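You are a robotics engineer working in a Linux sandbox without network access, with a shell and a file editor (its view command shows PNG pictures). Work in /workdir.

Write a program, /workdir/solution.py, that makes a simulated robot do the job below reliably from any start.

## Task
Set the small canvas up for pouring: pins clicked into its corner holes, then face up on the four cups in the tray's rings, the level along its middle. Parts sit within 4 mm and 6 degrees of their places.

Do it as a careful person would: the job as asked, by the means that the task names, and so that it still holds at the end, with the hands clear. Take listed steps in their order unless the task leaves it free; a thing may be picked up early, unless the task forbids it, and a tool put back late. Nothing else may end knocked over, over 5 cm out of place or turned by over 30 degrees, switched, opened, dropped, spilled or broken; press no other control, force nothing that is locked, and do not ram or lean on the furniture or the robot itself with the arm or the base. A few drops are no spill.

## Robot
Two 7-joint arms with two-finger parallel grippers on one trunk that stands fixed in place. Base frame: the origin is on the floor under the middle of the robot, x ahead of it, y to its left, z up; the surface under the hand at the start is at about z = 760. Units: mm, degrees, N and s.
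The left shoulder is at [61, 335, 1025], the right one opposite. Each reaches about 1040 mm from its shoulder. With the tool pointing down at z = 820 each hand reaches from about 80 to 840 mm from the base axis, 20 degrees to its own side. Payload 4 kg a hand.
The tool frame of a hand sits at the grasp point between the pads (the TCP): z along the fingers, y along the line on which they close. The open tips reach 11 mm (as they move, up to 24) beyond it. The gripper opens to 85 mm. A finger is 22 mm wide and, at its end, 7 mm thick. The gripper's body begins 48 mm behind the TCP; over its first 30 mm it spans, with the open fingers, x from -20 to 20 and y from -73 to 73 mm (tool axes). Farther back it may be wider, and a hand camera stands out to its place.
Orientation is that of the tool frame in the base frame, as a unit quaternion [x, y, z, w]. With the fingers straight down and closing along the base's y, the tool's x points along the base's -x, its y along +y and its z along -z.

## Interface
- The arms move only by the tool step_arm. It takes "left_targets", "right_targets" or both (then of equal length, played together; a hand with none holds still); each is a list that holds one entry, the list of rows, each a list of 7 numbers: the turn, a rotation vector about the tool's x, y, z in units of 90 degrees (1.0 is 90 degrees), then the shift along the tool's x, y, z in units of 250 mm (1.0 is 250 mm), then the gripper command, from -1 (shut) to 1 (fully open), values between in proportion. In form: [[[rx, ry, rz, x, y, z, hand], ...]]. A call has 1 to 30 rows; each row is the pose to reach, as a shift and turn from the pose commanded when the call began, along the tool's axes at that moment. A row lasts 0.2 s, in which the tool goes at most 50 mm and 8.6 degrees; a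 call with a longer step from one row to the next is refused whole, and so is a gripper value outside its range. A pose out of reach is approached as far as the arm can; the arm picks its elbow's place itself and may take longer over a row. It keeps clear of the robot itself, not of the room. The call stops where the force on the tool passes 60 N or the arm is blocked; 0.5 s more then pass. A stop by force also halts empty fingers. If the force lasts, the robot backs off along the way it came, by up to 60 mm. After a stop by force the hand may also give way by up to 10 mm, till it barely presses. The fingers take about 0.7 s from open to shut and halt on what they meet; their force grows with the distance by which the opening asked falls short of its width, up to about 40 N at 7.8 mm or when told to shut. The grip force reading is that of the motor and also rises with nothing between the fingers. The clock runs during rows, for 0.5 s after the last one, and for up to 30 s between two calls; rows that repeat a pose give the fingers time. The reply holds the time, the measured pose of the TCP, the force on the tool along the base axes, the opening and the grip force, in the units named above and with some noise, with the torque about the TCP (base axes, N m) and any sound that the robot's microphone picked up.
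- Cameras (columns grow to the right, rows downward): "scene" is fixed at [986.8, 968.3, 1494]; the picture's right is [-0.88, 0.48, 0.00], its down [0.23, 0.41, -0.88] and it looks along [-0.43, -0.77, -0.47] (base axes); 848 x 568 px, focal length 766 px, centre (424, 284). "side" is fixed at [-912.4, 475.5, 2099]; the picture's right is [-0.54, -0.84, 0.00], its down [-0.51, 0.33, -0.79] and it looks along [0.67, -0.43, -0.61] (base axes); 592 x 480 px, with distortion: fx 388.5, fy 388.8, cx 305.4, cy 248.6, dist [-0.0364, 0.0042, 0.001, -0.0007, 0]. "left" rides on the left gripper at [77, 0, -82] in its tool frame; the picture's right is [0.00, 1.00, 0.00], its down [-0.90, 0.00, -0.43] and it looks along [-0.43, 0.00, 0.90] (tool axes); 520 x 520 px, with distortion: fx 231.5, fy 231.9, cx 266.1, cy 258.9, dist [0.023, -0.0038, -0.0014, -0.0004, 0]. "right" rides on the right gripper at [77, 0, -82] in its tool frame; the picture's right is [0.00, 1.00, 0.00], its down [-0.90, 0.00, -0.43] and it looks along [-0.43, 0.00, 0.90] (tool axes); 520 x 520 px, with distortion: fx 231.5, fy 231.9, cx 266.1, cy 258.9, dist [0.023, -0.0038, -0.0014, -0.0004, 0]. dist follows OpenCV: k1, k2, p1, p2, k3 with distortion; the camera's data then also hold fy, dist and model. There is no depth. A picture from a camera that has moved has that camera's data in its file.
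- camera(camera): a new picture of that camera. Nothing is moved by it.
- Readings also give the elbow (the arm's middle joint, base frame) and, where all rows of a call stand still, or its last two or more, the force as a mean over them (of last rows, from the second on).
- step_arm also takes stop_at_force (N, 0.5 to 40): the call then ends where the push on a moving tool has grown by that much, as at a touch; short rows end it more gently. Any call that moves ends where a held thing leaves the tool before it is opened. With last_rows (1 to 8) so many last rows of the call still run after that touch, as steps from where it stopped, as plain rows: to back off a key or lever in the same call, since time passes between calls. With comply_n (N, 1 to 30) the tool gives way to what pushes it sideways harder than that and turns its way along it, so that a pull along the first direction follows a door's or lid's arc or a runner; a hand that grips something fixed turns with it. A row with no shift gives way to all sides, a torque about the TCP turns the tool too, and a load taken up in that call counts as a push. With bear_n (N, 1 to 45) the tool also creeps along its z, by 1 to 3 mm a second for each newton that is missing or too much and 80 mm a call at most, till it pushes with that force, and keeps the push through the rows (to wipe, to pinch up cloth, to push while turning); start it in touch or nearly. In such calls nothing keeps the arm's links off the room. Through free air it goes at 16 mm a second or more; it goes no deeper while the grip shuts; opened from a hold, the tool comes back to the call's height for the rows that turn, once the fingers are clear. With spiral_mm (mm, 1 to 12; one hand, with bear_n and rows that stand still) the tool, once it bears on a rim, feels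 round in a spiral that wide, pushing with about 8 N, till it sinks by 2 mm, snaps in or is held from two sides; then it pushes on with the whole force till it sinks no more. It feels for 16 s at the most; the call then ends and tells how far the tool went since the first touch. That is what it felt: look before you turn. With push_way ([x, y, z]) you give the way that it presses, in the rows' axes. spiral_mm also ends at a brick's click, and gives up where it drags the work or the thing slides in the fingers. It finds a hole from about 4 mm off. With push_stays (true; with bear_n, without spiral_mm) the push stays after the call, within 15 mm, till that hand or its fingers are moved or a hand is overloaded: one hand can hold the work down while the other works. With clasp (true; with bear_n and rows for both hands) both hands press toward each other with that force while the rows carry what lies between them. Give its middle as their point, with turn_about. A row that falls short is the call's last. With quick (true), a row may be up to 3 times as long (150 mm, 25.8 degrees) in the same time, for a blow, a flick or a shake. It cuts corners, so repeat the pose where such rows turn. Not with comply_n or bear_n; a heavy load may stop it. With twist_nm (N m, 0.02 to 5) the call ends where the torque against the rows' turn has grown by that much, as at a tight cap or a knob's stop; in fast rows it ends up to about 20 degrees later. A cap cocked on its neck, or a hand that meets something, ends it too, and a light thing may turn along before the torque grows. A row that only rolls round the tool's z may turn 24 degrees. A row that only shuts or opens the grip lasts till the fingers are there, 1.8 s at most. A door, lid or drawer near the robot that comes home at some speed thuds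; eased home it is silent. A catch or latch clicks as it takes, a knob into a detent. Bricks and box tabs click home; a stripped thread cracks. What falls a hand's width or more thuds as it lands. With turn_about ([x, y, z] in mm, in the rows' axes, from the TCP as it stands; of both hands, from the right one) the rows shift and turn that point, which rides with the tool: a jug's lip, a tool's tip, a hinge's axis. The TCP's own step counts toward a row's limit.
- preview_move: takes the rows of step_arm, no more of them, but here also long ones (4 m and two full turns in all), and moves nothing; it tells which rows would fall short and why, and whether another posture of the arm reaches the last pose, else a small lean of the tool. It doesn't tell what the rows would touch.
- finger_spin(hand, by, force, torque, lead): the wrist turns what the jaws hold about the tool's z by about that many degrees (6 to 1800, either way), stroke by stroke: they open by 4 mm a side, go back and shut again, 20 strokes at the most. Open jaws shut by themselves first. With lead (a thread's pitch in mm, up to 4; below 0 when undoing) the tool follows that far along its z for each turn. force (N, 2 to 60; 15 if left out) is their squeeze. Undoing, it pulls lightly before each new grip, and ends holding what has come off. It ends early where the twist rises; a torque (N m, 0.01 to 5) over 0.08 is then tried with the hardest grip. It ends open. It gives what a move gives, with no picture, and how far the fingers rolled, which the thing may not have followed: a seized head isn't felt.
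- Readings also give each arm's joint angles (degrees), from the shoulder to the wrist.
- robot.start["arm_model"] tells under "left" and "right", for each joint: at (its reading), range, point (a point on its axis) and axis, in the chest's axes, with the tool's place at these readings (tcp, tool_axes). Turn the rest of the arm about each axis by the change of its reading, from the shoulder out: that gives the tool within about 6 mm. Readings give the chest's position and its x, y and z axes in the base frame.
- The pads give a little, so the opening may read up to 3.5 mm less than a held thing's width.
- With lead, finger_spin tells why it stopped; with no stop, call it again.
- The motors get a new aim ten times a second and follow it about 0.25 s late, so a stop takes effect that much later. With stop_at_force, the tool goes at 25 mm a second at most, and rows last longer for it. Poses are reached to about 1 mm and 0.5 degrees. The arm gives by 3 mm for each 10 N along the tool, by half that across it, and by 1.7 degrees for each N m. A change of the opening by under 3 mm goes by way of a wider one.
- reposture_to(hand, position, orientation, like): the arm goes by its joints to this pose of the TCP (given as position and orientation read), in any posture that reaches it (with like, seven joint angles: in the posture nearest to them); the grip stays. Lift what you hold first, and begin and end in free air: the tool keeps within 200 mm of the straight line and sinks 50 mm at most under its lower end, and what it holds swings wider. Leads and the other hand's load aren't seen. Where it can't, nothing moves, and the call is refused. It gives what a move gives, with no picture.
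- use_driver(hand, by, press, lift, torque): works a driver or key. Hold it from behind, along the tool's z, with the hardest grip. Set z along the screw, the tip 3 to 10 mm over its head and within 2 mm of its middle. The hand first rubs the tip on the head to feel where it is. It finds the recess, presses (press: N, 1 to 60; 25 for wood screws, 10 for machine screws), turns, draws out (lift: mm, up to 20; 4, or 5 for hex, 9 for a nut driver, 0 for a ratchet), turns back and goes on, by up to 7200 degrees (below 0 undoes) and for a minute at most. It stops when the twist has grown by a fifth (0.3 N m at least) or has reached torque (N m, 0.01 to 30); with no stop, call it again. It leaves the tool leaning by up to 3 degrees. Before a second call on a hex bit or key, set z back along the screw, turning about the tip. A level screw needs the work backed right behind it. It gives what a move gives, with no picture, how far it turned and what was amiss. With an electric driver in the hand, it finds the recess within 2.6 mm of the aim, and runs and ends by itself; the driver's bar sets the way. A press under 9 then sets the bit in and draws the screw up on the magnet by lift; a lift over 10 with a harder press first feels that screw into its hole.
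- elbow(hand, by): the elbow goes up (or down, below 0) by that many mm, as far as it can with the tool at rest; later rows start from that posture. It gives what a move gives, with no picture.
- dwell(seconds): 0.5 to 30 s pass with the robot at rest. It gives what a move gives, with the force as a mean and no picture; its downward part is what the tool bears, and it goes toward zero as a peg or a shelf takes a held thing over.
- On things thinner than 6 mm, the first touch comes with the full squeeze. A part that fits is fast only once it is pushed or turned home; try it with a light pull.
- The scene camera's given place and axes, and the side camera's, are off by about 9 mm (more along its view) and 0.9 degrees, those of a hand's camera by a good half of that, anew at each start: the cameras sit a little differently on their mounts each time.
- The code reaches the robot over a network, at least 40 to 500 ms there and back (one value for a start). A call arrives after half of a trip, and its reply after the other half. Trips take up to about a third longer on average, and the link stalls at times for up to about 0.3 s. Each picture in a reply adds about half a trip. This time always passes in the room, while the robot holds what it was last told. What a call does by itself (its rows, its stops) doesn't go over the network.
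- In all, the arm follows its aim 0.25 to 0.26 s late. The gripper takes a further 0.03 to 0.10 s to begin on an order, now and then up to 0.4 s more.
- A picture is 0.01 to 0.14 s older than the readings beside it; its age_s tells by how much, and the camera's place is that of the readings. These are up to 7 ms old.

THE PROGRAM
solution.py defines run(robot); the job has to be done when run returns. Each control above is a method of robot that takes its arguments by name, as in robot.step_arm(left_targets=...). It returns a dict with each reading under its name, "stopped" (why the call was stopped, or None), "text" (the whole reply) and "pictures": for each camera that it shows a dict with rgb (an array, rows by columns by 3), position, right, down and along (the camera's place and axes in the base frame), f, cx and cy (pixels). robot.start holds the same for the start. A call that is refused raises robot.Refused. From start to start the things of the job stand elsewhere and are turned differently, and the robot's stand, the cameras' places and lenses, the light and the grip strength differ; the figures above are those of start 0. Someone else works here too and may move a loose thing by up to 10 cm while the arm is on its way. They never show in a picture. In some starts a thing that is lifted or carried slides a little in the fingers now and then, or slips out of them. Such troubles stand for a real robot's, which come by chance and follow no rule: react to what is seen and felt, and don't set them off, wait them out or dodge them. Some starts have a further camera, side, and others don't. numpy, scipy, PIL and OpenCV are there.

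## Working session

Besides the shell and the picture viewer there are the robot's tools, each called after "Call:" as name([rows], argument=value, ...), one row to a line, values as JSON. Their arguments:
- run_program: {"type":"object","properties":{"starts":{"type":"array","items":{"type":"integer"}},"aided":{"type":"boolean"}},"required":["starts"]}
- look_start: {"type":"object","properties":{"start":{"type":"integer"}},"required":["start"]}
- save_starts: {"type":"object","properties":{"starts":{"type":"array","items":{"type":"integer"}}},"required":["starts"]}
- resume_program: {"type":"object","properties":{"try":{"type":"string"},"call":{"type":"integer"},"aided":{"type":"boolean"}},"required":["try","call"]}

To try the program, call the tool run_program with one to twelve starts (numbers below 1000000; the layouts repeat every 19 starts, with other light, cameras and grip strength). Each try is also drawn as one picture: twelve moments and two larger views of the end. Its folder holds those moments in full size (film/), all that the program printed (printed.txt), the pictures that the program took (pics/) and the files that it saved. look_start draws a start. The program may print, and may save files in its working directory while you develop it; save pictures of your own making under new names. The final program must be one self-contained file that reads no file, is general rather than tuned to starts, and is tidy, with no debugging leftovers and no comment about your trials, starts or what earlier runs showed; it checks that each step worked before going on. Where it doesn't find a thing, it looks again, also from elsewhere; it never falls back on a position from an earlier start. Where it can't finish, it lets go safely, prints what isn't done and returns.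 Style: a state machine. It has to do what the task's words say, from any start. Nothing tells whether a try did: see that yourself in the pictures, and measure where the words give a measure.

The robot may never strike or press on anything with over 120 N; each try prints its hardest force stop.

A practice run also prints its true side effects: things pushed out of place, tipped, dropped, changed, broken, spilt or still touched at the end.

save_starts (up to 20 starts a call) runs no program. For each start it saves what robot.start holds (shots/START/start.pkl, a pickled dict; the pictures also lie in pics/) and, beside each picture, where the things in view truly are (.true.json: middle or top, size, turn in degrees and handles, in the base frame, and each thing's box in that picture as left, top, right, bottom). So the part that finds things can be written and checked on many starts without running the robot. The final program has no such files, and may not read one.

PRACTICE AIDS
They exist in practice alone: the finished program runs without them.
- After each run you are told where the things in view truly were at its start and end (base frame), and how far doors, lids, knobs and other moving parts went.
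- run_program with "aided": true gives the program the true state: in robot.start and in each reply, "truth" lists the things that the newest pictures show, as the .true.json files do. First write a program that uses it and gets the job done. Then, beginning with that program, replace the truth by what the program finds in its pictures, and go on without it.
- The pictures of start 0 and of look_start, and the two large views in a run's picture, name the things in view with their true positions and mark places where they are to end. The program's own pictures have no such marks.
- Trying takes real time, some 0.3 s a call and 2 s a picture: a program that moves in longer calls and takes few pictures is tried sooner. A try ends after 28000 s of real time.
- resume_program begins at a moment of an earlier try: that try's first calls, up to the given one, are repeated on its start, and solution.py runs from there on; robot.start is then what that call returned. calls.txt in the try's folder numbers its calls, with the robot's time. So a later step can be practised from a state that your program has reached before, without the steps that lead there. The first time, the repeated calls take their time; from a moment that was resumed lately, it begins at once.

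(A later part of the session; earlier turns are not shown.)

View /workdir/v/a.png

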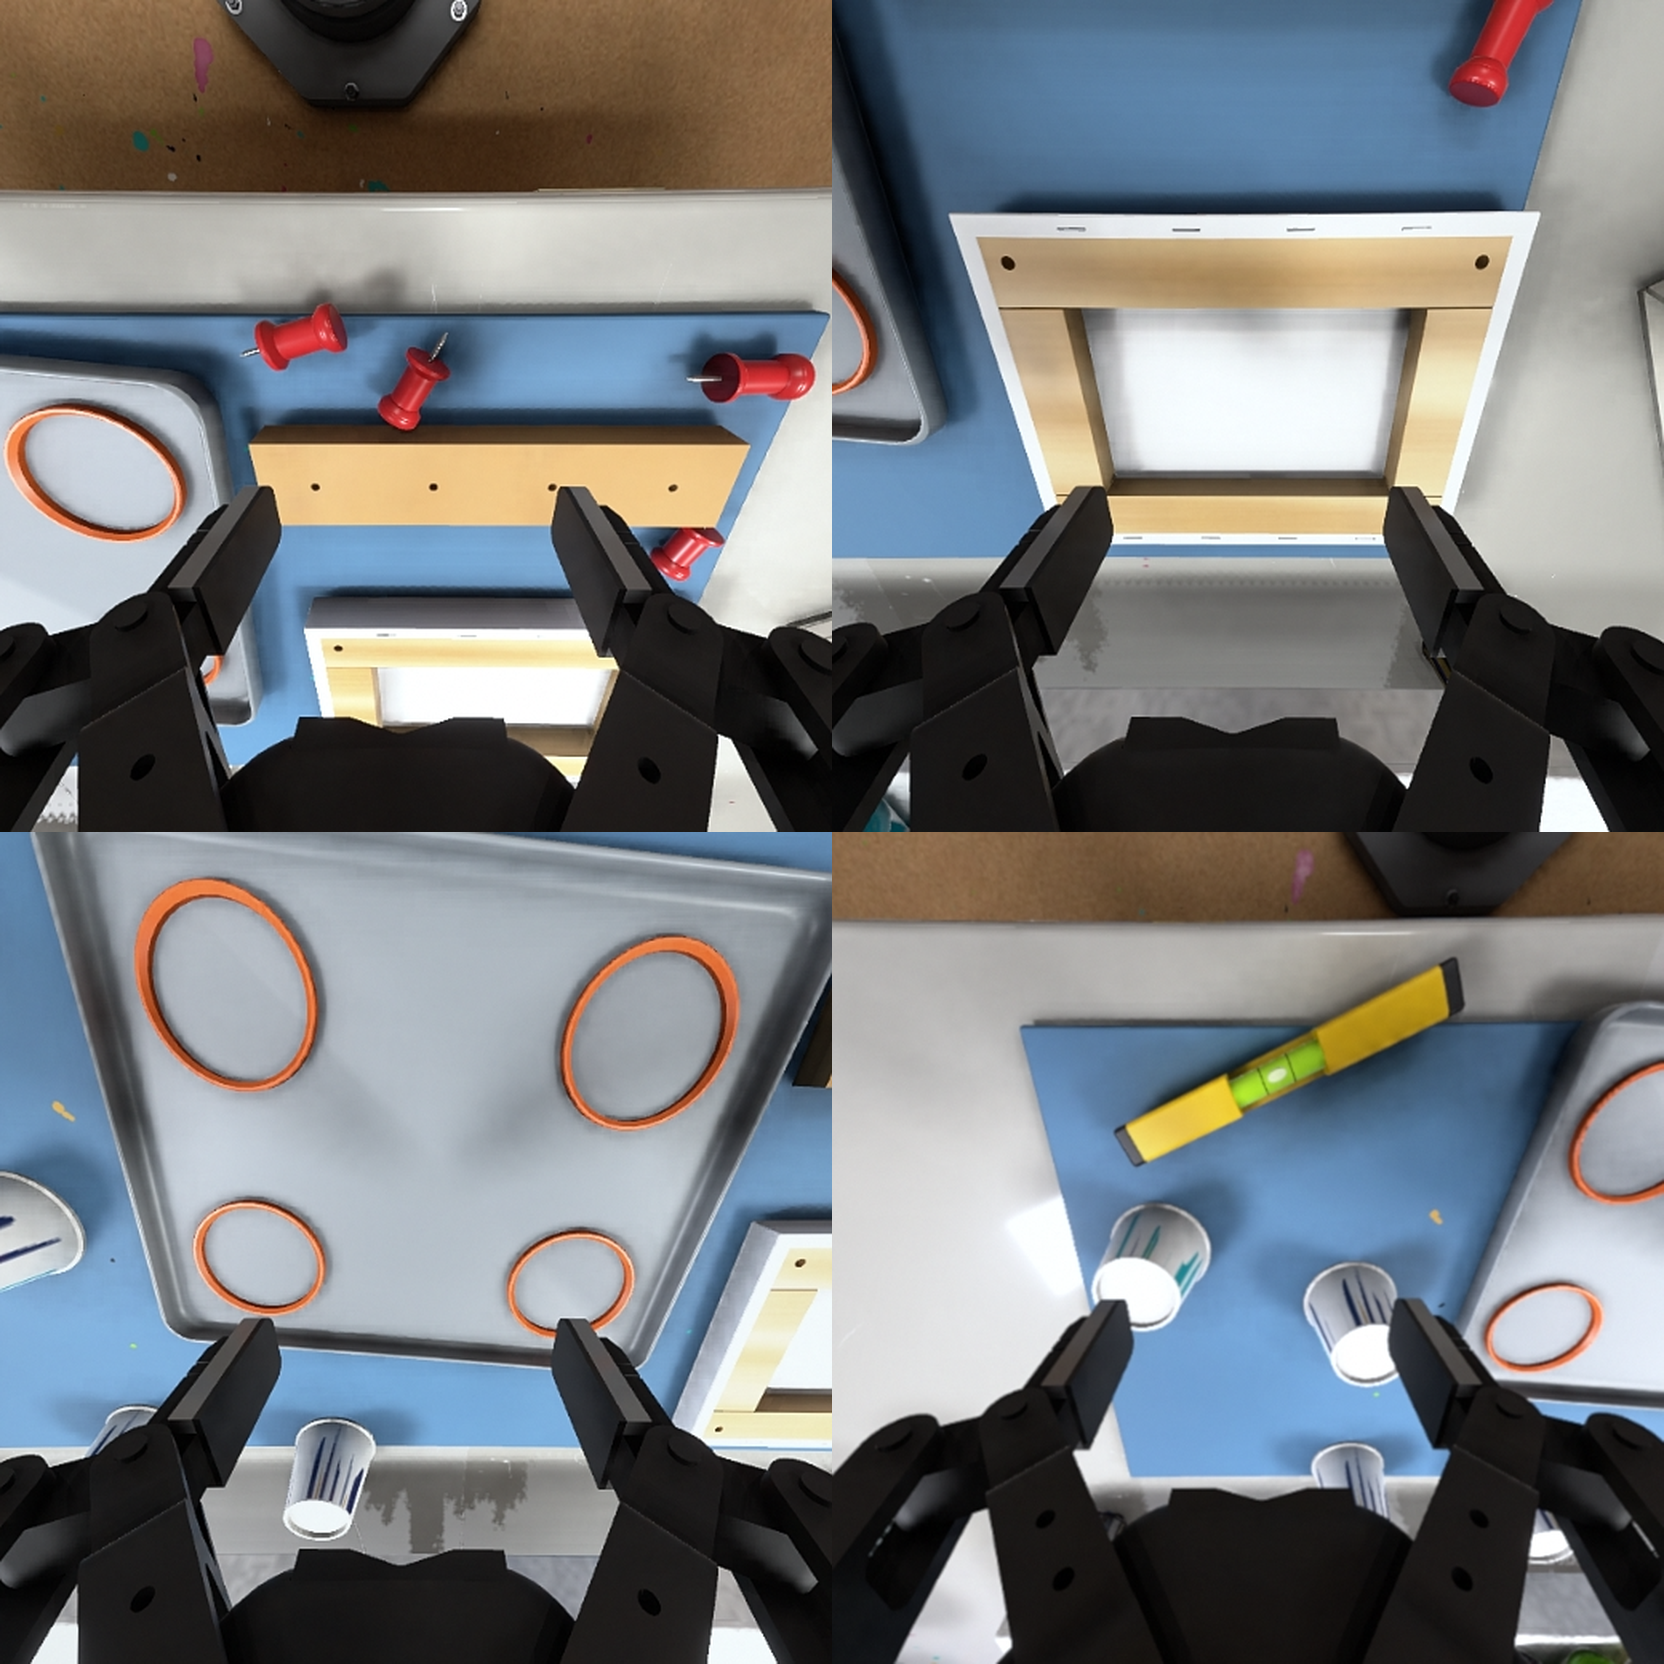

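View /workdir/v/b.png

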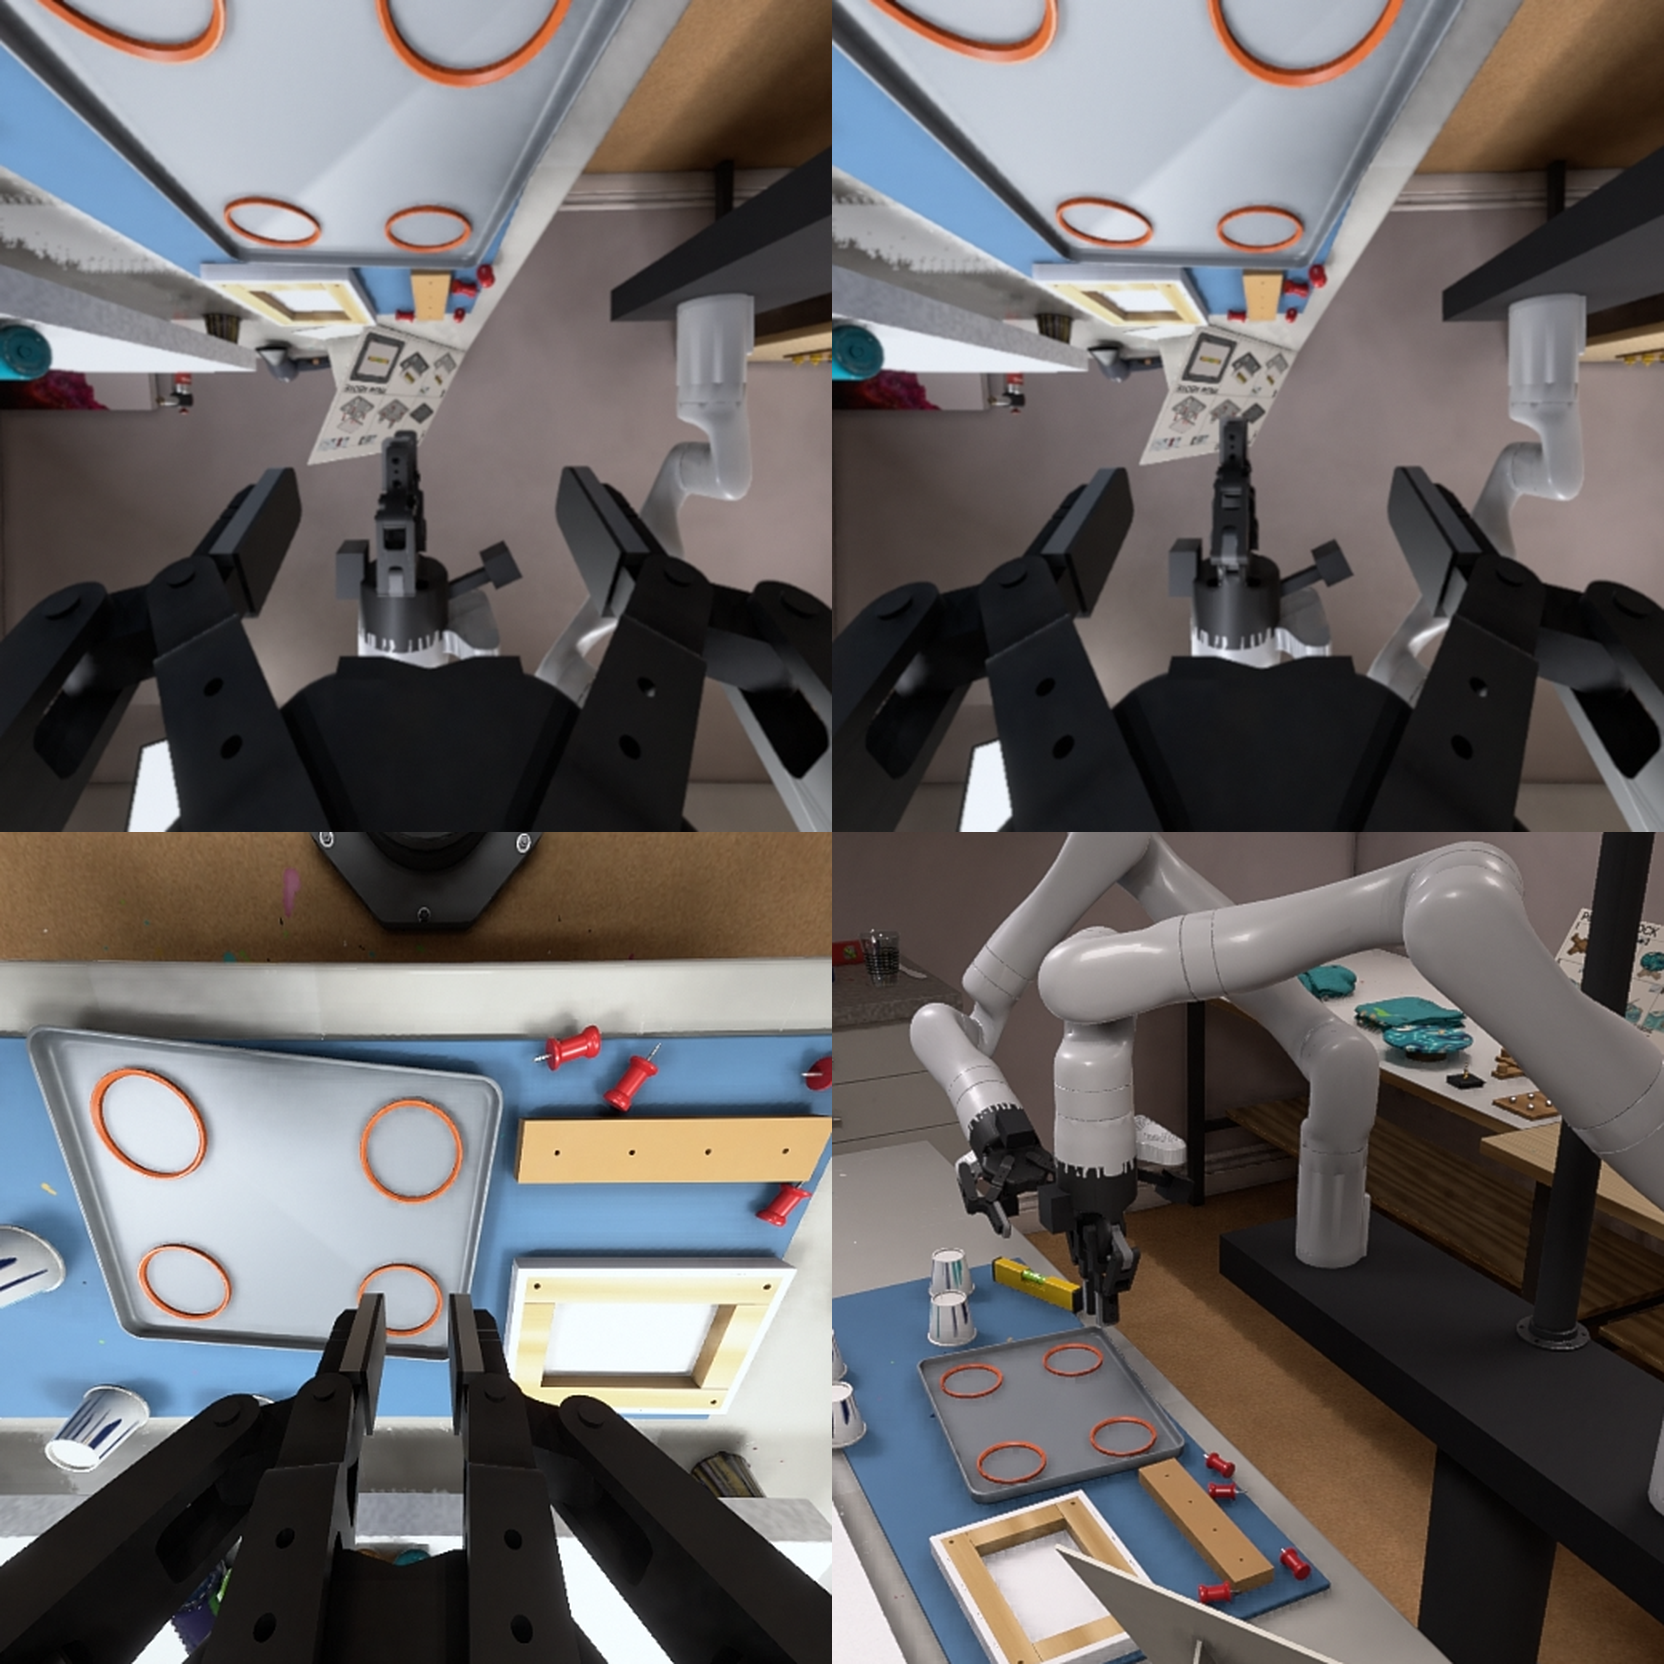

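```bash
cd /workdir; for f in runs/002_start0/pics/0{00,02,04,07,20}_left.json runs/002_start0/pics/0{00,10,16,19}_right.json; do cat $f | cut -c1-160; echo; done; grep -n "^move" runs/002_start0/printed.txt | cut -c1-100; python3 -c "
import cv2,scipy,numpy; print(cv2.__version__,scipy.__version__,numpy.__version__)"; pip list 2>/dev/null | head -40; free -g
```

```text
{"position": [373.0, 94.5, 1134.2], "right": [0.0003, 1.0, -0.0005], "down": [0.9026, -0.0001, 0.4305], "along": [0.4305, -0.0006, -0.9026], "f": 231.5, "cx": 2

{"position": [442.3, 129.2, 907.8], "right": [0.0006, 1.0, -0.0004], "down": [0.9027, -0.0003, 0.4303], "along": [0.4303, -0.0006, -0.9027], "f": 231.5, "cx": 2

{"position": [624.7, 174.2, 932.3], "right": [0.0002, 1.0, -0.0001], "down": [0.9025, -0.0002, 0.4308], "along": [0.4308, -0.0002, -0.9025], "f": 231.5, "cx": 2

{"position": [544.7, -102.3, 953.8], "right": [0.0003, 1.0, -0.0005], "down": [0.9027, -0.0, 0.4304], "along": [0.4304, -0.0005, -0.9027], "f": 231.5, "cx": 266

{"position": [483.1, -0.1, 1029.1], "right": [-0.0003, 1.0, -0.0002], "down": [0.9011, 0.0004, 0.4335], "along": [0.4335, -0.0001, -0.9011], "f": 231.5, "cx": 2

{"position": [402.4, -403.3, 1090.2], "right": [0.0003, 1.0, 0.0025], "down": [0.9024, -0.0014, 0.4307], "along": [0.4307, 0.0021, -0.9024], "f": 231.5, "cx": 2

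{"position": [484.2, -369.4, 960.0], "right": [0.0007, 1.0, 0.0021], "down": [0.9025, -0.0015, 0.4307], "along": [0.4307, 0.0015, -0.9025], "f": 231.5, "cx": 26

{"position": [536.9, -306.1, 913.6], "right": [-1.0, 0.0051, 0.0038], "down": [0.0037, -0.0074, 1.0], "along": [0.0051, 1.0, 0.0074], "f": 231.5, "cx": 266.1, "

{"position": [537.0, -306.1, 913.6], "right": [-1.0, 0.0049, 0.0037], "down": [0.0036, -0.007, 1.0], "along": [0.0049, 1.0, 0.007], "f": 231.5, "cx": 266.1, "cy

2:move left 6 real 1.19 t 2.1 err [-1.2  0.  -2.9] [0.   0.11 0.  ] [] None [11.8, 41.5, -18.8, 92.1
25:move left 5 real 1.14 t 4.7 err [1.6 1.9 2. ] [0.   0.11 0.  ] [] None [6.8, 59.8, -19.5, 46.9, 1
26:move left 7 real 1.55 t 8.5 err [ 1.  -1.7  3. ] [ 0.    0.11 -0.11] [] None [35.0, 70.4, -18.2, 
27:move right 4 real 1.22 t 10.8 err [ 1.6  0.1 -1.2] [ 0.11  0.   -0.11] [] None [20.6, 40.4, 42.5,
29:move left 4 real 1.35 t 14.4 err [ 0.7 -1.6 -0.7] [ 0.   -0.23  0.11] [] None [25.1, 45.6, -19.2,
30:move right 12 real 1.79 t 17.9 err [-1.1  0.1  1.4] [-0.08 -0.24  0.16] [] None [17.5, 28.5, 23.1
31:move right 9 real 1.67 t 20.7 err [-2.  -0.5 -0.7] [-0.    0.22 -0.34] [] None [-17.0, 45.2, 1.1,
32:move left 1 real 1.37 t 23.1 err [ 0.1  0.7 -0.9] [ 0.   -0.23  0.  ] [] None [24.9, 45.4, -19.2,
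4.12.0 1.16.1 2.3.5
               total        used        free      shared  buff/cache   available
Mem:               3           0           3           0           0           3
Swap:              0           0           0
```

```bash
cd /workdir; cat > dev.py <<'EOF'
import numpy as np, time, os, sys, pickle
from scipy.spatial.transform import Rotation as Rot
np.set_printoptions(precision=2,suppress=True,linewidth=200)
def pose(r,h):
    return np.array(r[h+'_position'],float), Rot.from_quat(r[h+'_orientation']).as_matrix()
def down(yaw=0,tilt=0,roll=0):
    return Rot.from_euler('z',yaw,degrees=True).as_matrix()@np.diag([-1.,1,-1])@Rot.from_euler('y',tilt,degrees=True).as_matrix()@Rot.from_euler('x',roll,degrees=True).as_matrix()
class Bot:
    def __init__(s,robot):
        s.r=robot; s.last=robot.start; s.g={h:min(1,s.last[h+'_gripper_width']/42.5-1) for h in ('left','right')}
        s.cmd={h:pose(s.last,h) for h in s.g}; s.shots=[]
    def sync(s,h): s.cmd[h]=pose(s.last,h)
    def move(s,h,p=None,R=None,g=None,step=45,ang=8,hold=1,quiet=False,**kw):
        p0,R0=s.cmd[h]
        p=p0 if p is None else np.array(p,float); R=R0 if R is None else R
        if g is not None: s.g[h]=g
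        d=R0.T@(p-p0); w=Rot.from_matrix(R0.T@R).as_rotvec()
        n=max(1,int(np.ceil(max(np.linalg.norm(d)/step,np.degrees(np.linalg.norm(w))/ang))))
        rows=[list(w*(i/n)/(np.pi/2))+list(d*(i/n)/250)+[s.g[h]] for i in range(1,n+1)]
        rows+=[rows[-1]]*hold
        s.last=s.r.step_arm(**{h+'_targets':[rows]},**kw)
        s.cmd[h]=(p,R)
        p1,R1=pose(s.last,h)
        extra={k:v for k,v in s.last.items() if k not in s.r.start and 'allow' not in k and 'mean' not in k and k!='truth'}
        if not quiet or s.last['stopped']: print('move',h,'t',s.last['t'],'p',p1,'err',p1-p,np.degrees(Rot.from_matrix(R1@R.T).as_rotvec()),'F',s.last.get(h+'_mean force',s.last[h+'_ft_force']),'w',s.last[h+'_gripper_width'],s.last[h+'_grasp_force'],s.last['stopped'],s.last[h+'_joint angles'],extra or '')
        if s.last['stopped']: s.sync(h)
        return s.last
    def shot(s,h,tag=''):
        c=s.r.camera(camera=h); p=c['pictures'][h]
        p=dict(p); p['hand']=h; p['tag']=tag; p['read']={k:v for k,v in s.last.items() if k not in('pictures','text','arm_model')}; p['truth']=c.get('truth')
        s.shots.append(p); pickle.dump(s.shots,open('shots.pkl','wb'))
        return p
def aim(target,dist,yaw,tilt=0,roll=0):
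    R=down(yaw,tilt,roll)
    along=R@np.array([-.43,0,.903]); cam=np.array(target)-dist*along
    return cam-R@np.array([77,0,-81.]),R
EOF
cat > solution.py <<'EOF'
import sys; sys.path.insert(0,'/workdir')
from dev import *
def run(robot):
    b=Bot(robot)
    T={t['name']:np.array(t['centre']) for t in robot.start['truth']}
    ca,co,tr=T['small canvas'],T['cork block'],T['drip tray']
    mid=(ca+co)/2
    b.move('right',[450,-450,1050])
    def look(h,t,d,yaw,tilt,roll=0):
        p,R=aim(t,d,yaw,tilt,roll)
        b.move(h,p,R); b.last=robot.dwell(seconds=0.5); print('   settled',pose(b.last,h)[0]-p); b.shot(h)
    for t,d,yaw,tilt,roll in [(mid+[60,0,0],300,0,20,0),(ca+[50,0,0],220,0,15,0),(co+[30,0,0],190,0,0,0),(mid+[0,-30,0],260,-60,15,0),(mid+[0,-50,0],240,-100,20,0),(mid+[-40,0,0],260,-150,15,0),(ca+[-40,0,0],220,-180,0,0),(co+[-30,0,0],190,-180,20,0),(mid+[-40,0,0],260,-220,15,0),(tr+[-50,0,0],260,-180,10,0),(tr+[0,-50,0],260,-90,10,0),(tr+[60,0,0],260,0,10,0)]:
        look('left',t,d,yaw,tilt,roll)
    b.move('left',[420,330,1080],down(0))
    for t,d,yaw,tilt,roll in [(tr+[60,0,0],260,0,10,0),(tr+[0,50,0],260,90,10,0),(mid+[0,50,0],280,90,-10,0),(co+[0,50,0],200,90,0,0),(mid+[-30,30,0],280,135,0,0),(tr+[-50,0,0],260,180,10,0),(tr+[0,-200,0],260,180,10,0),(tr+[0,-200,0],260,90,10,0),(tr+[60,-200,0],260,0,10,0)]:
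        look('right',t,d,yaw,tilt,roll)
EOF
```

```text
(no output)
```

Call:
run_program(starts=[0], aided=true)

```text
start 0: the program ran to its end; ended at 95 s after 65 calls; force stops 0; side effects: none; picture: runs/003_start0/film.png
truly, at the start (base frame, mm): drip tray middle [589.0, -98.0, 776.0], turned 84.0 degrees; riser cup middle [622.0, -312.0, 793.0], turned -63.0 degrees; riser cup middle [584.0, -428.0, 793.0], turned 99.0 degrees; riser cup middle [797.0, -166.0, 793.0], turned -78.0 degrees; riser cup middle [784.0, -298.0, 793.0], turned -71.0 degrees; small canvas middle [695.0, 173.0, 777.0], turned -90.0 degrees; pocket level middle [490.0, -362.0, 783.0], turned 114.0 degrees; giant push pin middle [477.0, 84.0, 777.0], turned -164.0 degrees; giant push pin middle [490.0, 131.0, 777.0], turned 60.0 degrees; giant push pin middle [568.0, 254.0, 777.0], turned 70.0 degrees; giant push pin middle [491.0, 247.0, 777.0], turned -179.0 degrees; cork block middle [535.0, 160.0, 776.0], turned -90.0 degrees; blue work board middle [635.0, -100.0, 764.0], turned -90.0 degrees
truly, at the end (base frame, mm): drip tray middle [589.0, -98.0, 776.0], turned 84.0 degrees; riser cup middle [622.0, -312.0, 793.0], turned -63.0 degrees; riser cup middle [584.0, -428.0, 793.0], turned 99.0 degrees; riser cup middle [797.0, -166.0, 793.0], turned -78.0 degrees; riser cup middle [784.0, -298.0, 793.0], turned -71.0 degrees; small canvas middle [695.0, 173.0, 777.0], turned -90.0 degrees; pocket level middle [490.0, -362.0, 783.0], turned 114.0 degrees; giant push pin middle [477.0, 84.0, 777.0], turned -164.0 degrees; giant push pin middle [490.0, 131.0, 777.0], turned 60.0 degrees; giant push pin middle [568.0, 254.0, 777.0], turned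 70.0 degrees; giant push pin middle [491.0, 247.0, 777.0], turned -179.0 degrees; blue work board middle [635.0, -100.0, 764.0], turned -90.0 degrees
truly, parts that move: dark blue paint bottle nozzle turns from 0 (shut) to 180 (open) degrees: 0 at the start, 0 to 0 on the way, 0 at the end
5] err [  15.8 -480.3   47.5] [ -2.69  -2.1  141.18] F [-0.1, 0.3, -0.3] w 85.3 0.1 None [53.2, 51.3, 1.7, 10.5, 1.3, 117.4, -12.9] 
move right t 57.2 p [ 550.5 -262.7  987.5] err [ -90.93 -164.7    54.01] [-0.1  -4.73  0.12] F [0.3, 0.1, -1.1] w 85.1 0.1 None [23.3, 33.0, 28.1, 75.1, -14.8, 80.8, -175.3] {'right hand out of reach, approached as far as the arm can': 'row 6 (row 6: the arm would meet the other arm; short by 30.0 mm and 1.0 degrees)'}
   settled [ -91.03 -164.8    54.01]
move right t 60.9 p [ 536.8 -251.7  987.1] err [ -52.2  -196.13   53.61] [  2.85  -4.25 -62.32] F [0.3, 0.5, 0.5] w 85.1 0.0 None [20.0, 29.9, 14.3, 78.2, -3.4, 77.3, -158.9] {'right hand out of reach, approached as far as the arm can': 'row 5 (row 5: the arm would meet the other arm; short by 6.0 mm and 10.0 degrees)'}
   settled [ -52.2  -196.23   53.41]
move right t 66.0 p [ 723.7 -180.5 1009.3] err [ 108.7  -324.42   71.11] [  2.62  -4.3  -62.28] F [-0.4, 0.1, -0.5] w 85.1 0.1 None [6.1, 44.6, -14.6, 49.7, 9.7, 72.4, -169.2] 
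   settled [ 108.6  -324.72   71.51]
move right t 69.0 p [ 723.6 -180.8 1009.6] err [ 188.6 -381.8  134. ] [ 11.69  -9.81 -61.78] F [-0.1, 0.0, -0.5] w 85.1 0.1 None [6.0, 44.4, -14.6, 49.9, 9.7, 72.2, -169.2] {'right hand out of reach, approached as far as the arm can': 'row 1 (row 1: the arm would meet the other arm; short by 37.0 mm and 3.0 degrees)'}
   settled [ 188.6 -381.8  134. ]
move right t 73.2 p [ 713.2 -274.3 1073.5] err [  97.51 -440.11  125.16] [ 11.79  -9.72 -61.79] F [-0.7, 0.6, -0.3] w 85.1 0.0 None [-6.6, 41.6, -25.5, 45.5, 14.6, 81.2, -118.4] 
   settled [  97.41 -439.91  125.36]
move right t 77.5 p [ 457.1 -331.7  988.9] err [ -89.47 -233.7    55.41] [ 11.72  -9.69 -61.88] F [0.5, -0.7, 0.7] w 85.1 0.0 None [-28.7, 6.4, -35.3, 115.8, 14.4, 42.0, -78.6] 
   settled [ -89.37 -233.6    55.41]
move right t 81.7 p [ 311.1 -468.1  942.4] err [-285.47 -170.1     8.91] [ 11.84  -9.69 -61.86] F [-0.6, 0.8, -1.3] w 85.1 0.1 None [-36.5, -5.8, 0.8, 137.3, -14.2, 32.3, -15.3] 
   settled [-285.27 -170.      8.91]
move right t 87.1 p [ 301.2 -464.   941.7] err [-287.8  -158.43    8.21] [ 11.37  -9.7  -61.92] F [-0.7, -0.7, -0.1] w 85.1 0.1 None [-40.6, 1.3, -8.9, 127.1, -2.8, 47.6, -118.9] 
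   settled [-287.8  -158.43    8.21]
move right t 92.5 p [ 331.7 -505.5  944.5] err [-309.73 -207.5    11.01] [ 11.78  -9.45 -61.97] F [0.9, -0.3, -0.3] w 85.1 0.1 None [-26.8, 12.5, 25.4, 116.7, -24.0, 60.0, -175.5] 
   settled [-309.83 -207.6    11.21]
```

```bash
cd /workdir; head -27 runs/003_start0/printed.txt | cut -c1-420
```

```text
move right t 1.4 p [ 447.5 -450.9 1048.3] err [-2.5 -0.9 -1.7] [ 0.11 -0.11 -0.11] F [-0.3, 0.0, 0.0] w 85.1 0.1 None [20.9, 17.6, 52.2, 91.3, -14.3, 78.1, -147.1] 
move left t 4.0 p [634.9 151.5 989.5] err [-56.19 -15.    16.77] [ 0.13 -4.83  0.09] F [-0.3, -0.4, 0.0] w 85.3 0.0 None [14.4, 62.8, -6.5, 14.4, 1.3, 117.4, 162.2] {'left hand out of reach, approached as far as the arm can': 'row 5 (row 5: joint 6 at its end (1 is at the shoulder); short by 18.0 mm and 1.0 degrees)'}
   settled [-56.19 -14.8   17.17]
move left t 7.4 p [659.2 154.1 965. ] err [-99.25 -18.9   69.79] [-0.34 -1.56  0.04] F [0.2, 0.5, 0.4] w 85.3 0.1 None [14.2, 68.3, -6.1, 6.3, 1.7, 118.4, 163.5] {'left hand out of reach, approached as far as the arm can': 'row 2 (row 2: joint 6 at its end (1 is at the shoulder); short by 34.0 mm and 1.0 degrees)'}
   settled [-99.15 -18.9   69.89]
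move left t 12.2 p [463. 141. 933.] err [-97.3  -19.    66.43] [-0.34 -1.83  0.23] F [-0.1, -0.4, 0.5] w 85.3 0.1 None [12.7, 25.1, -17.9, 97.9, 9.7, 56.7, 145.7] 
   settled [-97.3  -18.9   65.63]
move left t 17.0 p [ 518.2  110.5 1000.8] err [-99.89 -20.64  66.75] [-0.23 -1.47 -0.1 ] F [0.4, -0.3, -0.8] w 85.3 0.1 None [2.9, 59.6, -83.8, 60.7, 60.6, 113.6, 175.5] 
   settled [-99.99 -20.64  67.15]
move left t 19.9 p [515.8 107.2 998.4] err [-95.41  12.17  85.4 ] [-5.43 -2.83 36.5 ] F [0.8, -0.5, 0.3] w 85.3 0.0 None [3.5, 62.9, -90.7, 62.0, 66.7, 117.4, 175.0] {'left hand out of reach, approached as far as the arm can': 'row 1 (row 1: joint 6, 7 at its end (1 is at the shoulder); short by 3.0 mm and 3.0 degrees)'}
   settled [-95.21  12.27  85.4 ]
move left t 22.9 p [513.  108.8 999.3] err [-56.64 -54.61  65.25] [-1.34 -1.92 85.  ] F [0.1, 0.1, 0.0] w 85.3 0.1 None [3.1, 62.6, -91.1, 63.3, 66.6, 117.2, 175.7] {'left hand out of reach, approached as far as the arm can': 'row 1 (row 1: joint 6, 7 at its end (1 is at the shoulder); short by 9.0 mm and 6.0 degrees)'}
   settled [-56.84 -54.31  64.15]
move left t 25.8 p [511.2 113.3 996.3] err [-161.4   -59.7   101.64] [ 12.11 -10.61 113.22] F [0.7, -0.2, -0.2] w 85.3 0.1 None [1.7, 63.9, -94.2, 65.7, 68.3, 117.6, 175.4] {'left hand out of reach, approached as far as the arm can': 'row 1 (row 1: joint 6, 7 at its end (1 is at the shoulder); short by 17.0 mm and 5.0 degrees)'}
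   settled [-161.3   -59.9   101.54]
move left t 28.7 p [513.4 106.5 991.1] err [ 34.96 -53.5  128.38] [ -7.58   1.66 113.38] F [0.8, 0.2, 0.3] w 85.3 0.0 None [3.0, 64.3, -93.3, 64.8, 68.8, 117.4, 175.3] {'left hand out of reach, approached as far as the arm can': 'row 1 (row 1: joint 6, 7 at its end (1 is at the shoulder); short by 29.0 mm and 3.0 degrees)'}
   settled [ 34.96 -53.5  128.68]
move left t 31.7 p [511.1 108.8 992.3] err [-59.16 -61.68  58.25] [ -3.49  -0.53 152.61] F [-0.6, -0.1, 1.1] w 85.3 0.0 None [2.5, 64.1, -93.6, 65.9, 68.7, 117.3, 175.8] {'left hand out of reach, approached as far as the arm can': 'row 1 (row 1: joint 6, 7 at its end (1 is at the shoulder); short by 16.0 mm and 6.0 degrees)'}
   settled [-59.16 -61.68  58.05]
move left t 35.5 p [613.4 266.1 994.6] err [ 66.83 364.1   61.11] [ -2.29  -2.14 141.36] F [-0.5, 0.4, 0.7] w 85.3 0.0 None [-13.8, 67.0, -96.4, 53.7, 75.9, 117.4, 175.3] {'left hand out of reach, approached as far as the arm can': 'row 5 (row 5: joint 6, 7 at its end (1 is at the shoulder); short by 35.0 mm and 5.0 degrees)'}
   settled [ 66.73 363.6   61.31]
move left t 40.9 p [604.3 328.1 997.4] err [ 15.3  468.53  63.91] [ -2.43  -2.16 141.26] F [0.4, -0.9, 0.2] w 85.3 0.0 None [-30.5, 55.7, -75.9, 60.7, 45.7, 96.0, 100.3] 
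   settled [ 15.4  468.43  63.91]
move left t 46.2 p [536.4 327.7 993.3] err [-105.03  425.7    59.81] [ -2.38  -2.38 141.3 ] F [0.6, -0.6, -0.4] w 85.3 0.0 None [-43.8, 31.8, -63.1, 93.6, 28.9, 61.7, 14.4] 
   settled [-105.03  425.6    59.81]
move left t 54.3 p [ 435.8 -150.3 1127.5] err [  15.8 -480.3   47.5] [ -2.69  -2.1  141.18] F [-0.1, 0.3, -0.3] w 85.3 0.1 None [53.2, 51.3, 1.7, 10.5, 1.3, 117.4, -12.9] 
move right t 57.2 p [ 550.5 -262.7  987.5] err [ -90.93 -164.7    54.01] [-0.1  -4.73  0.12] F [0.3, 0.1, -1.1] w 85.1 0.1 None [23.3, 33.0, 28.1, 75.1, -14.8, 80.8, -175.3] {'right hand out of reach, approached as far as the arm can': 'row 6 (row 6: the arm would meet the other arm; short by 30.0 mm and 1.0 degrees)'}
```

```bash
cd /workdir; mkdir -p src; cat > src/a_geom.py <<'EOF'
# ---------------------------------------------------------------- geometry

UP = np.array([0.0, 0.0, 1.0])


def unit(v):
    v = np.asarray(v, float)
    return v / np.maximum(np.linalg.norm(v, axis=-1, keepdims=True), 1e-12)


def turn(axis, degrees):
    """Rotation matrices about one axis, by one angle or an array of them."""
    return Rotation.from_rotvec(np.multiply.outer(np.radians(degrees), unit(axis))).as_matrix()


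def rot_y(degrees):
    return turn([0, 1, 0], degrees)


def rot_z(degrees):
    return turn(UP, degrees)


def rotvec(matrix):
    """Rotation vector in degrees."""
    return Rotation.from_matrix(matrix).as_rotvec(degrees=True)


def heading(degrees):
    a = np.radians(degrees)
    return np.stack([np.cos(a), np.sin(a), np.zeros_like(a)], -1)


def azimuth(v):
    return float(np.degrees(np.arctan2(v[1], v[0])))


def wrap(degrees, period=360.0):
    return (degrees + period / 2) % period - period / 2


def angle_between(a, b):
    return float(np.degrees(np.arccos(np.clip(unit(a) @ unit(b), -1, 1))))


def align(a, b):
    """The smallest rotation that takes direction a to direction b."""
    return Rotation.align_vectors([unit(b)], [unit(a)])[0].as_matrix()


def hand_down(yaw, lean=0.0):
    """Tool axes with the camera on the side of `yaw`; a positive lean lifts the camera's side."""
    return rot_z(yaw) @ np.diag([1.0, -1.0, -1.0]) @ rot_y(lean)


class Pose:
    """A rigid frame: place p and axes R (columns)."""

    def __init__(self, p=(0, 0, 0), R=None):
        self.p = np.array(p, float)
        self.R = np.eye(3) if R is None else np.array(R, float)

    def __matmul__(self, other):
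        return Pose(self.p + self.R @ other.p, self.R @ other.R)

    def inv(self):
        return Pose(-self.R.T @ self.p, self.R.T)

    def out(self, points):
        """Own coordinates to outer ones."""
        return np.asarray(points, float) @ self.R.T + self.p

    def into(self, points):
        return (np.asarray(points, float) - self.p) @ self.R

    def shifted(self, by):
        return Pose(self.p + by, self.R)

    def raised(self, height):
        return self.shifted(height * UP)

    def back(self, distance):
        return self.shifted(-distance * self.R[:, 2])

    def nudged(self, x):
        """Shifted (mm) and turned (degrees) in its own axes by the six numbers x."""
        return self @ Pose(x[:3], Rotation.from_rotvec(x[3:], degrees=True).as_matrix())

    def gap(self, other):
        """Distance in mm and angle in degrees."""
        return np.linalg.norm(self.p - other.p), np.linalg.norm(rotvec(self.R.T @ other.R))

    def toward(self, other, share):
        w = rotvec(self.R.T @ other.R) * share
        return Pose(self.p + share * (other.p - self.p), self.R @ Rotation.from_rotvec(w, degrees=True).as_matrix())

    @property
    def yaw(self):
        return azimuth(self.R[:, 0])


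EOF
cat > src/b_kin.py <<'EOF'
# ---------------------------------------------------------------- kinematics

class Kinematics:
    """One arm as a ball shoulder, a hinged elbow and a ball wrist."""

    SWIVELS = np.arange(-75.0, 76.0, 7.5)

    def __init__(self, model, chest):
        self.chest = chest
        self.at = np.array(model["at"], float)
        self.low, self.high = np.array(model["range"], float).T
        self.points = np.array(model["point"], float)
        self.axes = unit(model["axis"])
        self.tool = Pose(model["tcp"], Rotation.from_matrix(np.array(model["tool_axes"]).T).as_matrix())
        links = self._links(np.zeros(7))
        points = np.array([link.out(p) for link, p in zip(links, self.points)])
        axes = np.array([link.R @ a for link, a in zip(links, self.axes)])
        straight = links[-1] @ self.tool
        self.signs = np.sign(axes[np.arange(7), [2, 1, 2, 1, 2, 1, 2]])
        self.shoulder = np.append(points[0, :2], points[1, 2])
        self.upper, self.fore = points[3, 2] - points[1, 2], points[5, 2] - points[3, 2]
        self.hand_length = straight.p[2] - points[5, 2]
        self.straight_axes = straight.R

    def _links(self, q):
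        frame, links = Pose(), []
        for point, axis, by in zip(self.points, self.axes, q - self.at):
            R = turn(axis, by)
            frame = frame @ Pose(point - R @ point, R)
            links.append(frame)
        return links

    def forward(self, q):
        return self.chest @ self._links(q)[-1] @ self.tool

    def joints(self, q):
        """Places of shoulder, elbow and wrist."""
        links = self._links(q)
        return self.chest.out([links[i].out(self.points[i]) for i in (1, 3, 5)])

    def postures(self, pose):
        """Joint angles that reach the pose, for each swivel of the elbow and both bends of the wrist."""
        pose = self.chest.inv() @ pose
        span = pose.p - self.hand_length * pose.R[:, 2] - self.shoulder
        length = np.linalg.norm(span)
        if not abs(self.upper - self.fore) < length < self.upper + self.fore:
            return np.zeros((0, 7))
        way = span / length
        rise = unit(UP - way[2] * way)
        swivel = np.radians(self.SWIVELS)[:, None]
        out = np.cos(swivel) * rise + np.sin(swivel) * np.cross(way, rise)
        along = (self.upper ** 2 - self.fore ** 2 + length ** 2) / (2 * length)
        upper = unit(along * way + np.sqrt(self.upper ** 2 - along ** 2) * out)
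        fore = unit(span - self.upper * upper)
        hinge = unit(np.cross(upper, fore))
        bend = np.degrees(np.arccos(np.clip((upper * fore).sum(1), -1, 1)))
        shoulder = self._zyz(np.stack([np.cross(hinge, upper), hinge, upper], -1))
        forearm = np.stack([np.cross(hinge, fore), hinge, fore], -1)
        wrist = self._zyz(forearm.transpose(0, 2, 1) @ pose.R @ self.straight_axes.T)
        flipped = wrist * [1, -1, 1] + [180, 0, 180]
        return wrap(np.vstack([np.c_[shoulder, bend, w] for w in (wrist, flipped)]) * self.signs)

    @staticmethod
    def _zyz(R):
        return np.degrees(np.c_[np.arctan2(R[:, 1, 2], R[:, 0, 2]), np.arccos(np.clip(R[:, 2, 2], -1, 1)),
                                np.arctan2(R[:, 2, 1], -R[:, 2, 0])])

    def margins(self, q):
        return np.minimum(q - self.low, self.high - q).min(-1)

    def ease(self, q):
        """How comfortable the postures of one pose are: far from the joints' ends, the elbow up."""
        return np.minimum(self.margins(q), 30) - 0.2 * np.abs(np.tile(self.SWIVELS, 2))

    def plan(self, poses, near=None):
        """The best posture in which to run through the poses: (ease, joint angles at the first pose)."""
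        sets = [self.postures(pose) for pose in poses]
        if any(len(q) == 0 for q in sets):
            return -np.inf, None
        ease = np.min([np.where(self.margins(q) > 4, self.ease(q), -np.inf) for q in sets], 0)
        for a, b in zip(sets, sets[1:]):
            ease[np.abs(a - b).max(1) > 150] = -np.inf
        if near is not None:
            ease = ease - 0.02 * np.abs(sets[0] - near).sum(1)
        best = int(np.argmax(ease))
        return (ease[best], sets[0][best]) if np.isfinite(ease[best]) else (-np.inf, None)


EOF
cat > src/00_head.py <<'EOF'
import cv2
import numpy as np
from scipy import ndimage
from scipy.optimize import least_squares
from scipy.spatial.transform import Rotation

EOF
cat > lib.py <<'EOF'
import glob,os,pickle,json,time
for _f in sorted(glob.glob('/workdir/src/*.py')):
    exec(compile(open(_f).read(),_f,'exec'))
np.set_printoptions(precision=2,suppress=True,linewidth=200)
def start(s): return pickle.load(open(f'/workdir/shots/{s}/start.pkl','rb'))
def truth(s):
    seen={}
    for f in glob.glob(f'/workdir/shots/{s}/pics/*.true.json'):
        for t in json.load(open(f))['things']: seen[(t['name'],tuple(t['centre']))]=t
    return [seen[k] for k in sorted(seen)]
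EOF
cat > t1.py <<'EOF'
from lib import *
for s in (0,1,4):
  d=start(s)
  for h in ('left','right'):
    k=Kinematics(d['arm_model'][h],Pose(d['chest position'],np.array(d['chest axes']).T))
    P=Pose(d[h+'_position'],Rotation.from_quat(d[h+'_orientation']).as_matrix())
    q=np.array(d[h+'_joint angles'])
    t=time.time();Q=k.postures(P);t=time.time()-t
    i=np.abs(Q-q).sum(1).argmin()
    print(h,k.signs,k.shoulder,k.upper,k.fore,k.hand_length,k.forward(q).gap(P),q,Q[i],np.tile(k.SWIVELS,2)[i],k.forward(Q[i]).gap(P),t)
d=start(0);k=Kinematics(d['arm_model']['left'],Pose(d['chest position'],np.array(d['chest axes']).T))
print(k.forward(np.array([25.1, 45.6, -19.2, 57.9, 14.0, 78.3, 138.3])).p, k.forward(np.array([-43.8, 31.8, -63.1, 93.6, 28.9, 61.7, 14.4])).p,[536.4,327.7,993.3])
print('pick ease, camera-side yaw across; lean -35 (camera low)')
for p in [(400,-60),(480,50),(420,250),(570,250),(450,480),(620,0),(670,50),(720,50),(620,-100),(670,-100)]:
    print(p,[int(max(-99,k.plan([Pose([*p,790],hand_down(y,-35))])[0])) for y in range(0,360,20)])
print('insert, lean +55 (camera up); yaw = way the tool points')
for p in [(560,200),(630,85),(760,85),(760,260),(700,450),(860,260),(840,450)]:
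    print(p,[int(max(-99,k.plan([Pose([*p,810],hand_down(y,55))])[0])) for y in range(0,360,20)])
print('vertical')
for p in [(400,-60),(480,50),(420,250),(570,250),(450,480),(620,0),(670,50),(720,50),(620,-100),(670,-100)]:
    print(p,[int(max(-99,k.plan([Pose([*p,790],hand_down(y,0))])[0])) for y in range(0,360,20)])
EOF
python3 t1.py
```

```text
left [-1.  1.  1.  1.  1.  1.  1.] [ 60. 330.   0.] 420.76332210914916 314.34366339313783 309.50002130055395 (np.float64(0.6356232815376605), np.float64(0.056054009028413704)) [ 14.9  22.2 -24.2  79.4   9.   80.3 141. ] [ 19.55  20.89 -17.08  79.94   6.1   80.07 143.37] -7.5 (np.float64(3.8878493740544218), np.float64(0.008966032236604039)) 0.0017001628875732422
right [ 1.  1. -1.  1. -1.  1. -1.] [  60. -330.    0.] 420.74983608937566 314.3236760943752 309.5013044030204 (np.float64(0.49422434089164285), np.float64(0.05359429177000498)) [  24.8   22.3   50.    93.   -17.8   73.1 -151.7] [  24.58   24.1    50.47   91.64  -19.28   73.44 -150.97] -22.5 (np.float64(10.726310198908358), np.float64(0.018789682214058894)) 0.0012230873107910156
left [-1.  1.  1.  1.  1.  1.  1.] [ 60. 330.   0.] 420.7509833035858 314.3537583332883 309.4999896333569 (np.float64(0.5939658072665915), np.float64(0.08061630394573535)) [ 22.8  38.5 -21.6  46.7  13.4  96.6 141.5] [ 23.15  37.84 -20.7   47.22  12.61  96.62 141.69] -15.0 (np.float64(4.567192703651881), np.float64(0.004319042383820191)) 0.0011320114135742188
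right [ 1.  1. -1.  1. -1.  1. -1.] [  60. -330.    0.] 420.76855824014694 314.3918270170417 309.5001642083905 (np.float64(0.48785952541553934), np.float64(0.09906821834057704)) [119.6 -40.1  77.2  95.8  39.1  93.7 136.7] [-31.02   9.38 -35.3   94.24   5.52  78.01 174.83] 7.5 (np.float64(7.735012635774405), np.float64(0.015969710283204958)) 0.0015687942504882812
left [-1.  1.  1.  1.  1.  1.  1.] [ 60. 330.  -0.] 420.75179084128047 314.37645553419964 309.5000609716383 (np.float64(0.3087833995043831), np.float64(0.015891395359735928)) [ 16.8  22.6 -21.9  80.    8.4  79.  141.2] [ 20.21  21.52 -16.78  80.6    6.19  78.8  142.89] -7.5 (np.float64(3.8995970294820905), np.float64(0.02151633988921935)) 0.0011248588562011719
right [ 1.  1. -1.  1. -1.  1. -1.] [  60. -330.    0.] 420.8054067458737 314.34465528750377 309.5003103016138 (np.float64(0.5680273157071297), np.float64(0.13714072145386488)) [-43.   39.5 -86.5  92.2  39.5  86.  134.3] [-45.52  38.83 -89.95  93.8   38.98  86.92 133.06] 52.5 (np.float64(17.4111295866584), np.float64(0.021956113578793738)) 0.0010862350463867188
[560.54  -1.61 949.7 ] [536.38 327.3  993.23] [536.4, 327.7, 993.3]
pick ease, camera-side yaw across; lean -35 (camera low)
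(400, -60) [28, 30, 30, 30, 30, 24, 18, 16, 23, 30, 30, 30, 30, 30, 19, 13, 13, 18]
(480, 50) [23, 30, 30, 30, 30, 29, 20, 14, 16, 23, 30, 30, 30, 30, 29, 20, 16, 17]
(420, 250) [30, 30, 30, 30, 29, 18, 7, -99, -99, -99, -99, 9, 21, 30, 30, 30, 30, 30]
(570, 250) [13, 19, 29, 30, 30, 30, 30, 24, 18, 16, 23, 30, 30, 30, 30, 30, 20, 13]
(450, 480) [30, 30, 30, 30, 30, 30, 30, 22, 11, -99, -99, -99, 10, 21, 30, 30, 30, 30]
(620, 0) [-99, -99, 12, 30, 30, 30, 30, 30, 30, 30, 30, 30, 30, 9, -99, -99, -99, -99]
(670, 50) [-99, -99, -99, 28, 30, 30, 30, 30, 30, 30, 30, 30, 30, -99, -99, -99, -99, -99]
(720, 50) [-99, -99, -99, -99, 30, 30, 30, 30, 28, 30, 30, 30, 23, -99, -99, -99, -99, -99]
(620, -100) [-99, -99, -99, 30, 30, 30, 30, 28, 30, 30, 30, 30, -99, -99, -99, -99, -99, -99]
(670, -100) [-99, -99, -99, -99, 30, 30, 30, 28, 30, 30, 30, 19, -99, -99, -99, -99, -99, -99]
insert, lean +55 (camera up); yaw = way the tool points
(560, 200) [6, 18, 30, 30, 30, 17, -99, -99, -99, -99, -99, 6, 27, 30, 30, 26, 12, 4]
(630, 85) [29, 30, 30, 30, 10, -99, -99, -99, -99, -99, -99, -99, 20, 30, 30, 30, 26, 23]
(760, 85) [30, 30, 30, -99, -99, -99, -99, -99, -99, -99, -99, -99, -99, -99, 30, 30, 30, 30]
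(760, 260) [30, 30, 30, 30, 10, -99, -99, -99, -99, -99, -99, -99, -99, -99, 30, 30, 30, 30]
(700, 450) [30, 29, 30, 30, 30, 26, -99, -99, -99, -99, -99, -99, -99, -99, 24, 30, 30, 30]
(860, 260) [30, 30, 30, 4, -99, -99, -99, -99, -99, -99, -99, -99, -99, -99, -99, 30, 30, 30]
(840, 450) [30, 30, 30, 30, -99, -99, -99, -99, -99, -99, -99, -99, -99, -99, -99, -99, 30, 30]
vertical
(400, -60) [30, 30, 30, 30, 30, 28, 25, 24, 28, 30, 30, 30, 30, 30, 30, 30, 30, 30]
(480, 50) [30, 30, 30, 30, 30, 30, 28, 24, 25, 28, 30, 30, 30, 30, 30, 30, 30, 30]
(420, 250) [24, 24, 24, 24, 24, 24, 24, 23, 21, 21, 24, 24, 24, 24, 24, 24, 24, 24]
(570, 250) [30, 30, 30, 30, 30, 30, 30, 28, 25, 24, 28, 30, 30, 30, 30, 30, 30, 30]
(450, 480) [30, 30, 30, 30, 30, 30, 30, 30, 30, 27, 25, 27, 30, 30, 30, 30, 30, 30]
(620, 0) [30, 30, 30, 30, 30, 30, 27, 22, 22, 28, 30, 30, 30, 30, 30, 30, 30, 30]
(670, 50) [30, 30, 30, 30, 30, 30, 30, 22, 22, 25, 30, 30, 30, 30, 30, 30, 30, 30]
(720, 50) [20, 20, 20, 20, 20, 20, 20, 14, 14, 18, 20, 20, 20, 20, 20, 20, 20, 20]
(620, -100) [28, 28, 28, 28, 28, 28, 20, 20, 20, 28, 28, 28, 28, 28, 28, 28, 28, 28]
(670, -100) [-99, -99, -99, -99, -99, -99, -99, -99, -99, -99, -99, -99, -99, -99, -99, -99, -99, -99]
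```

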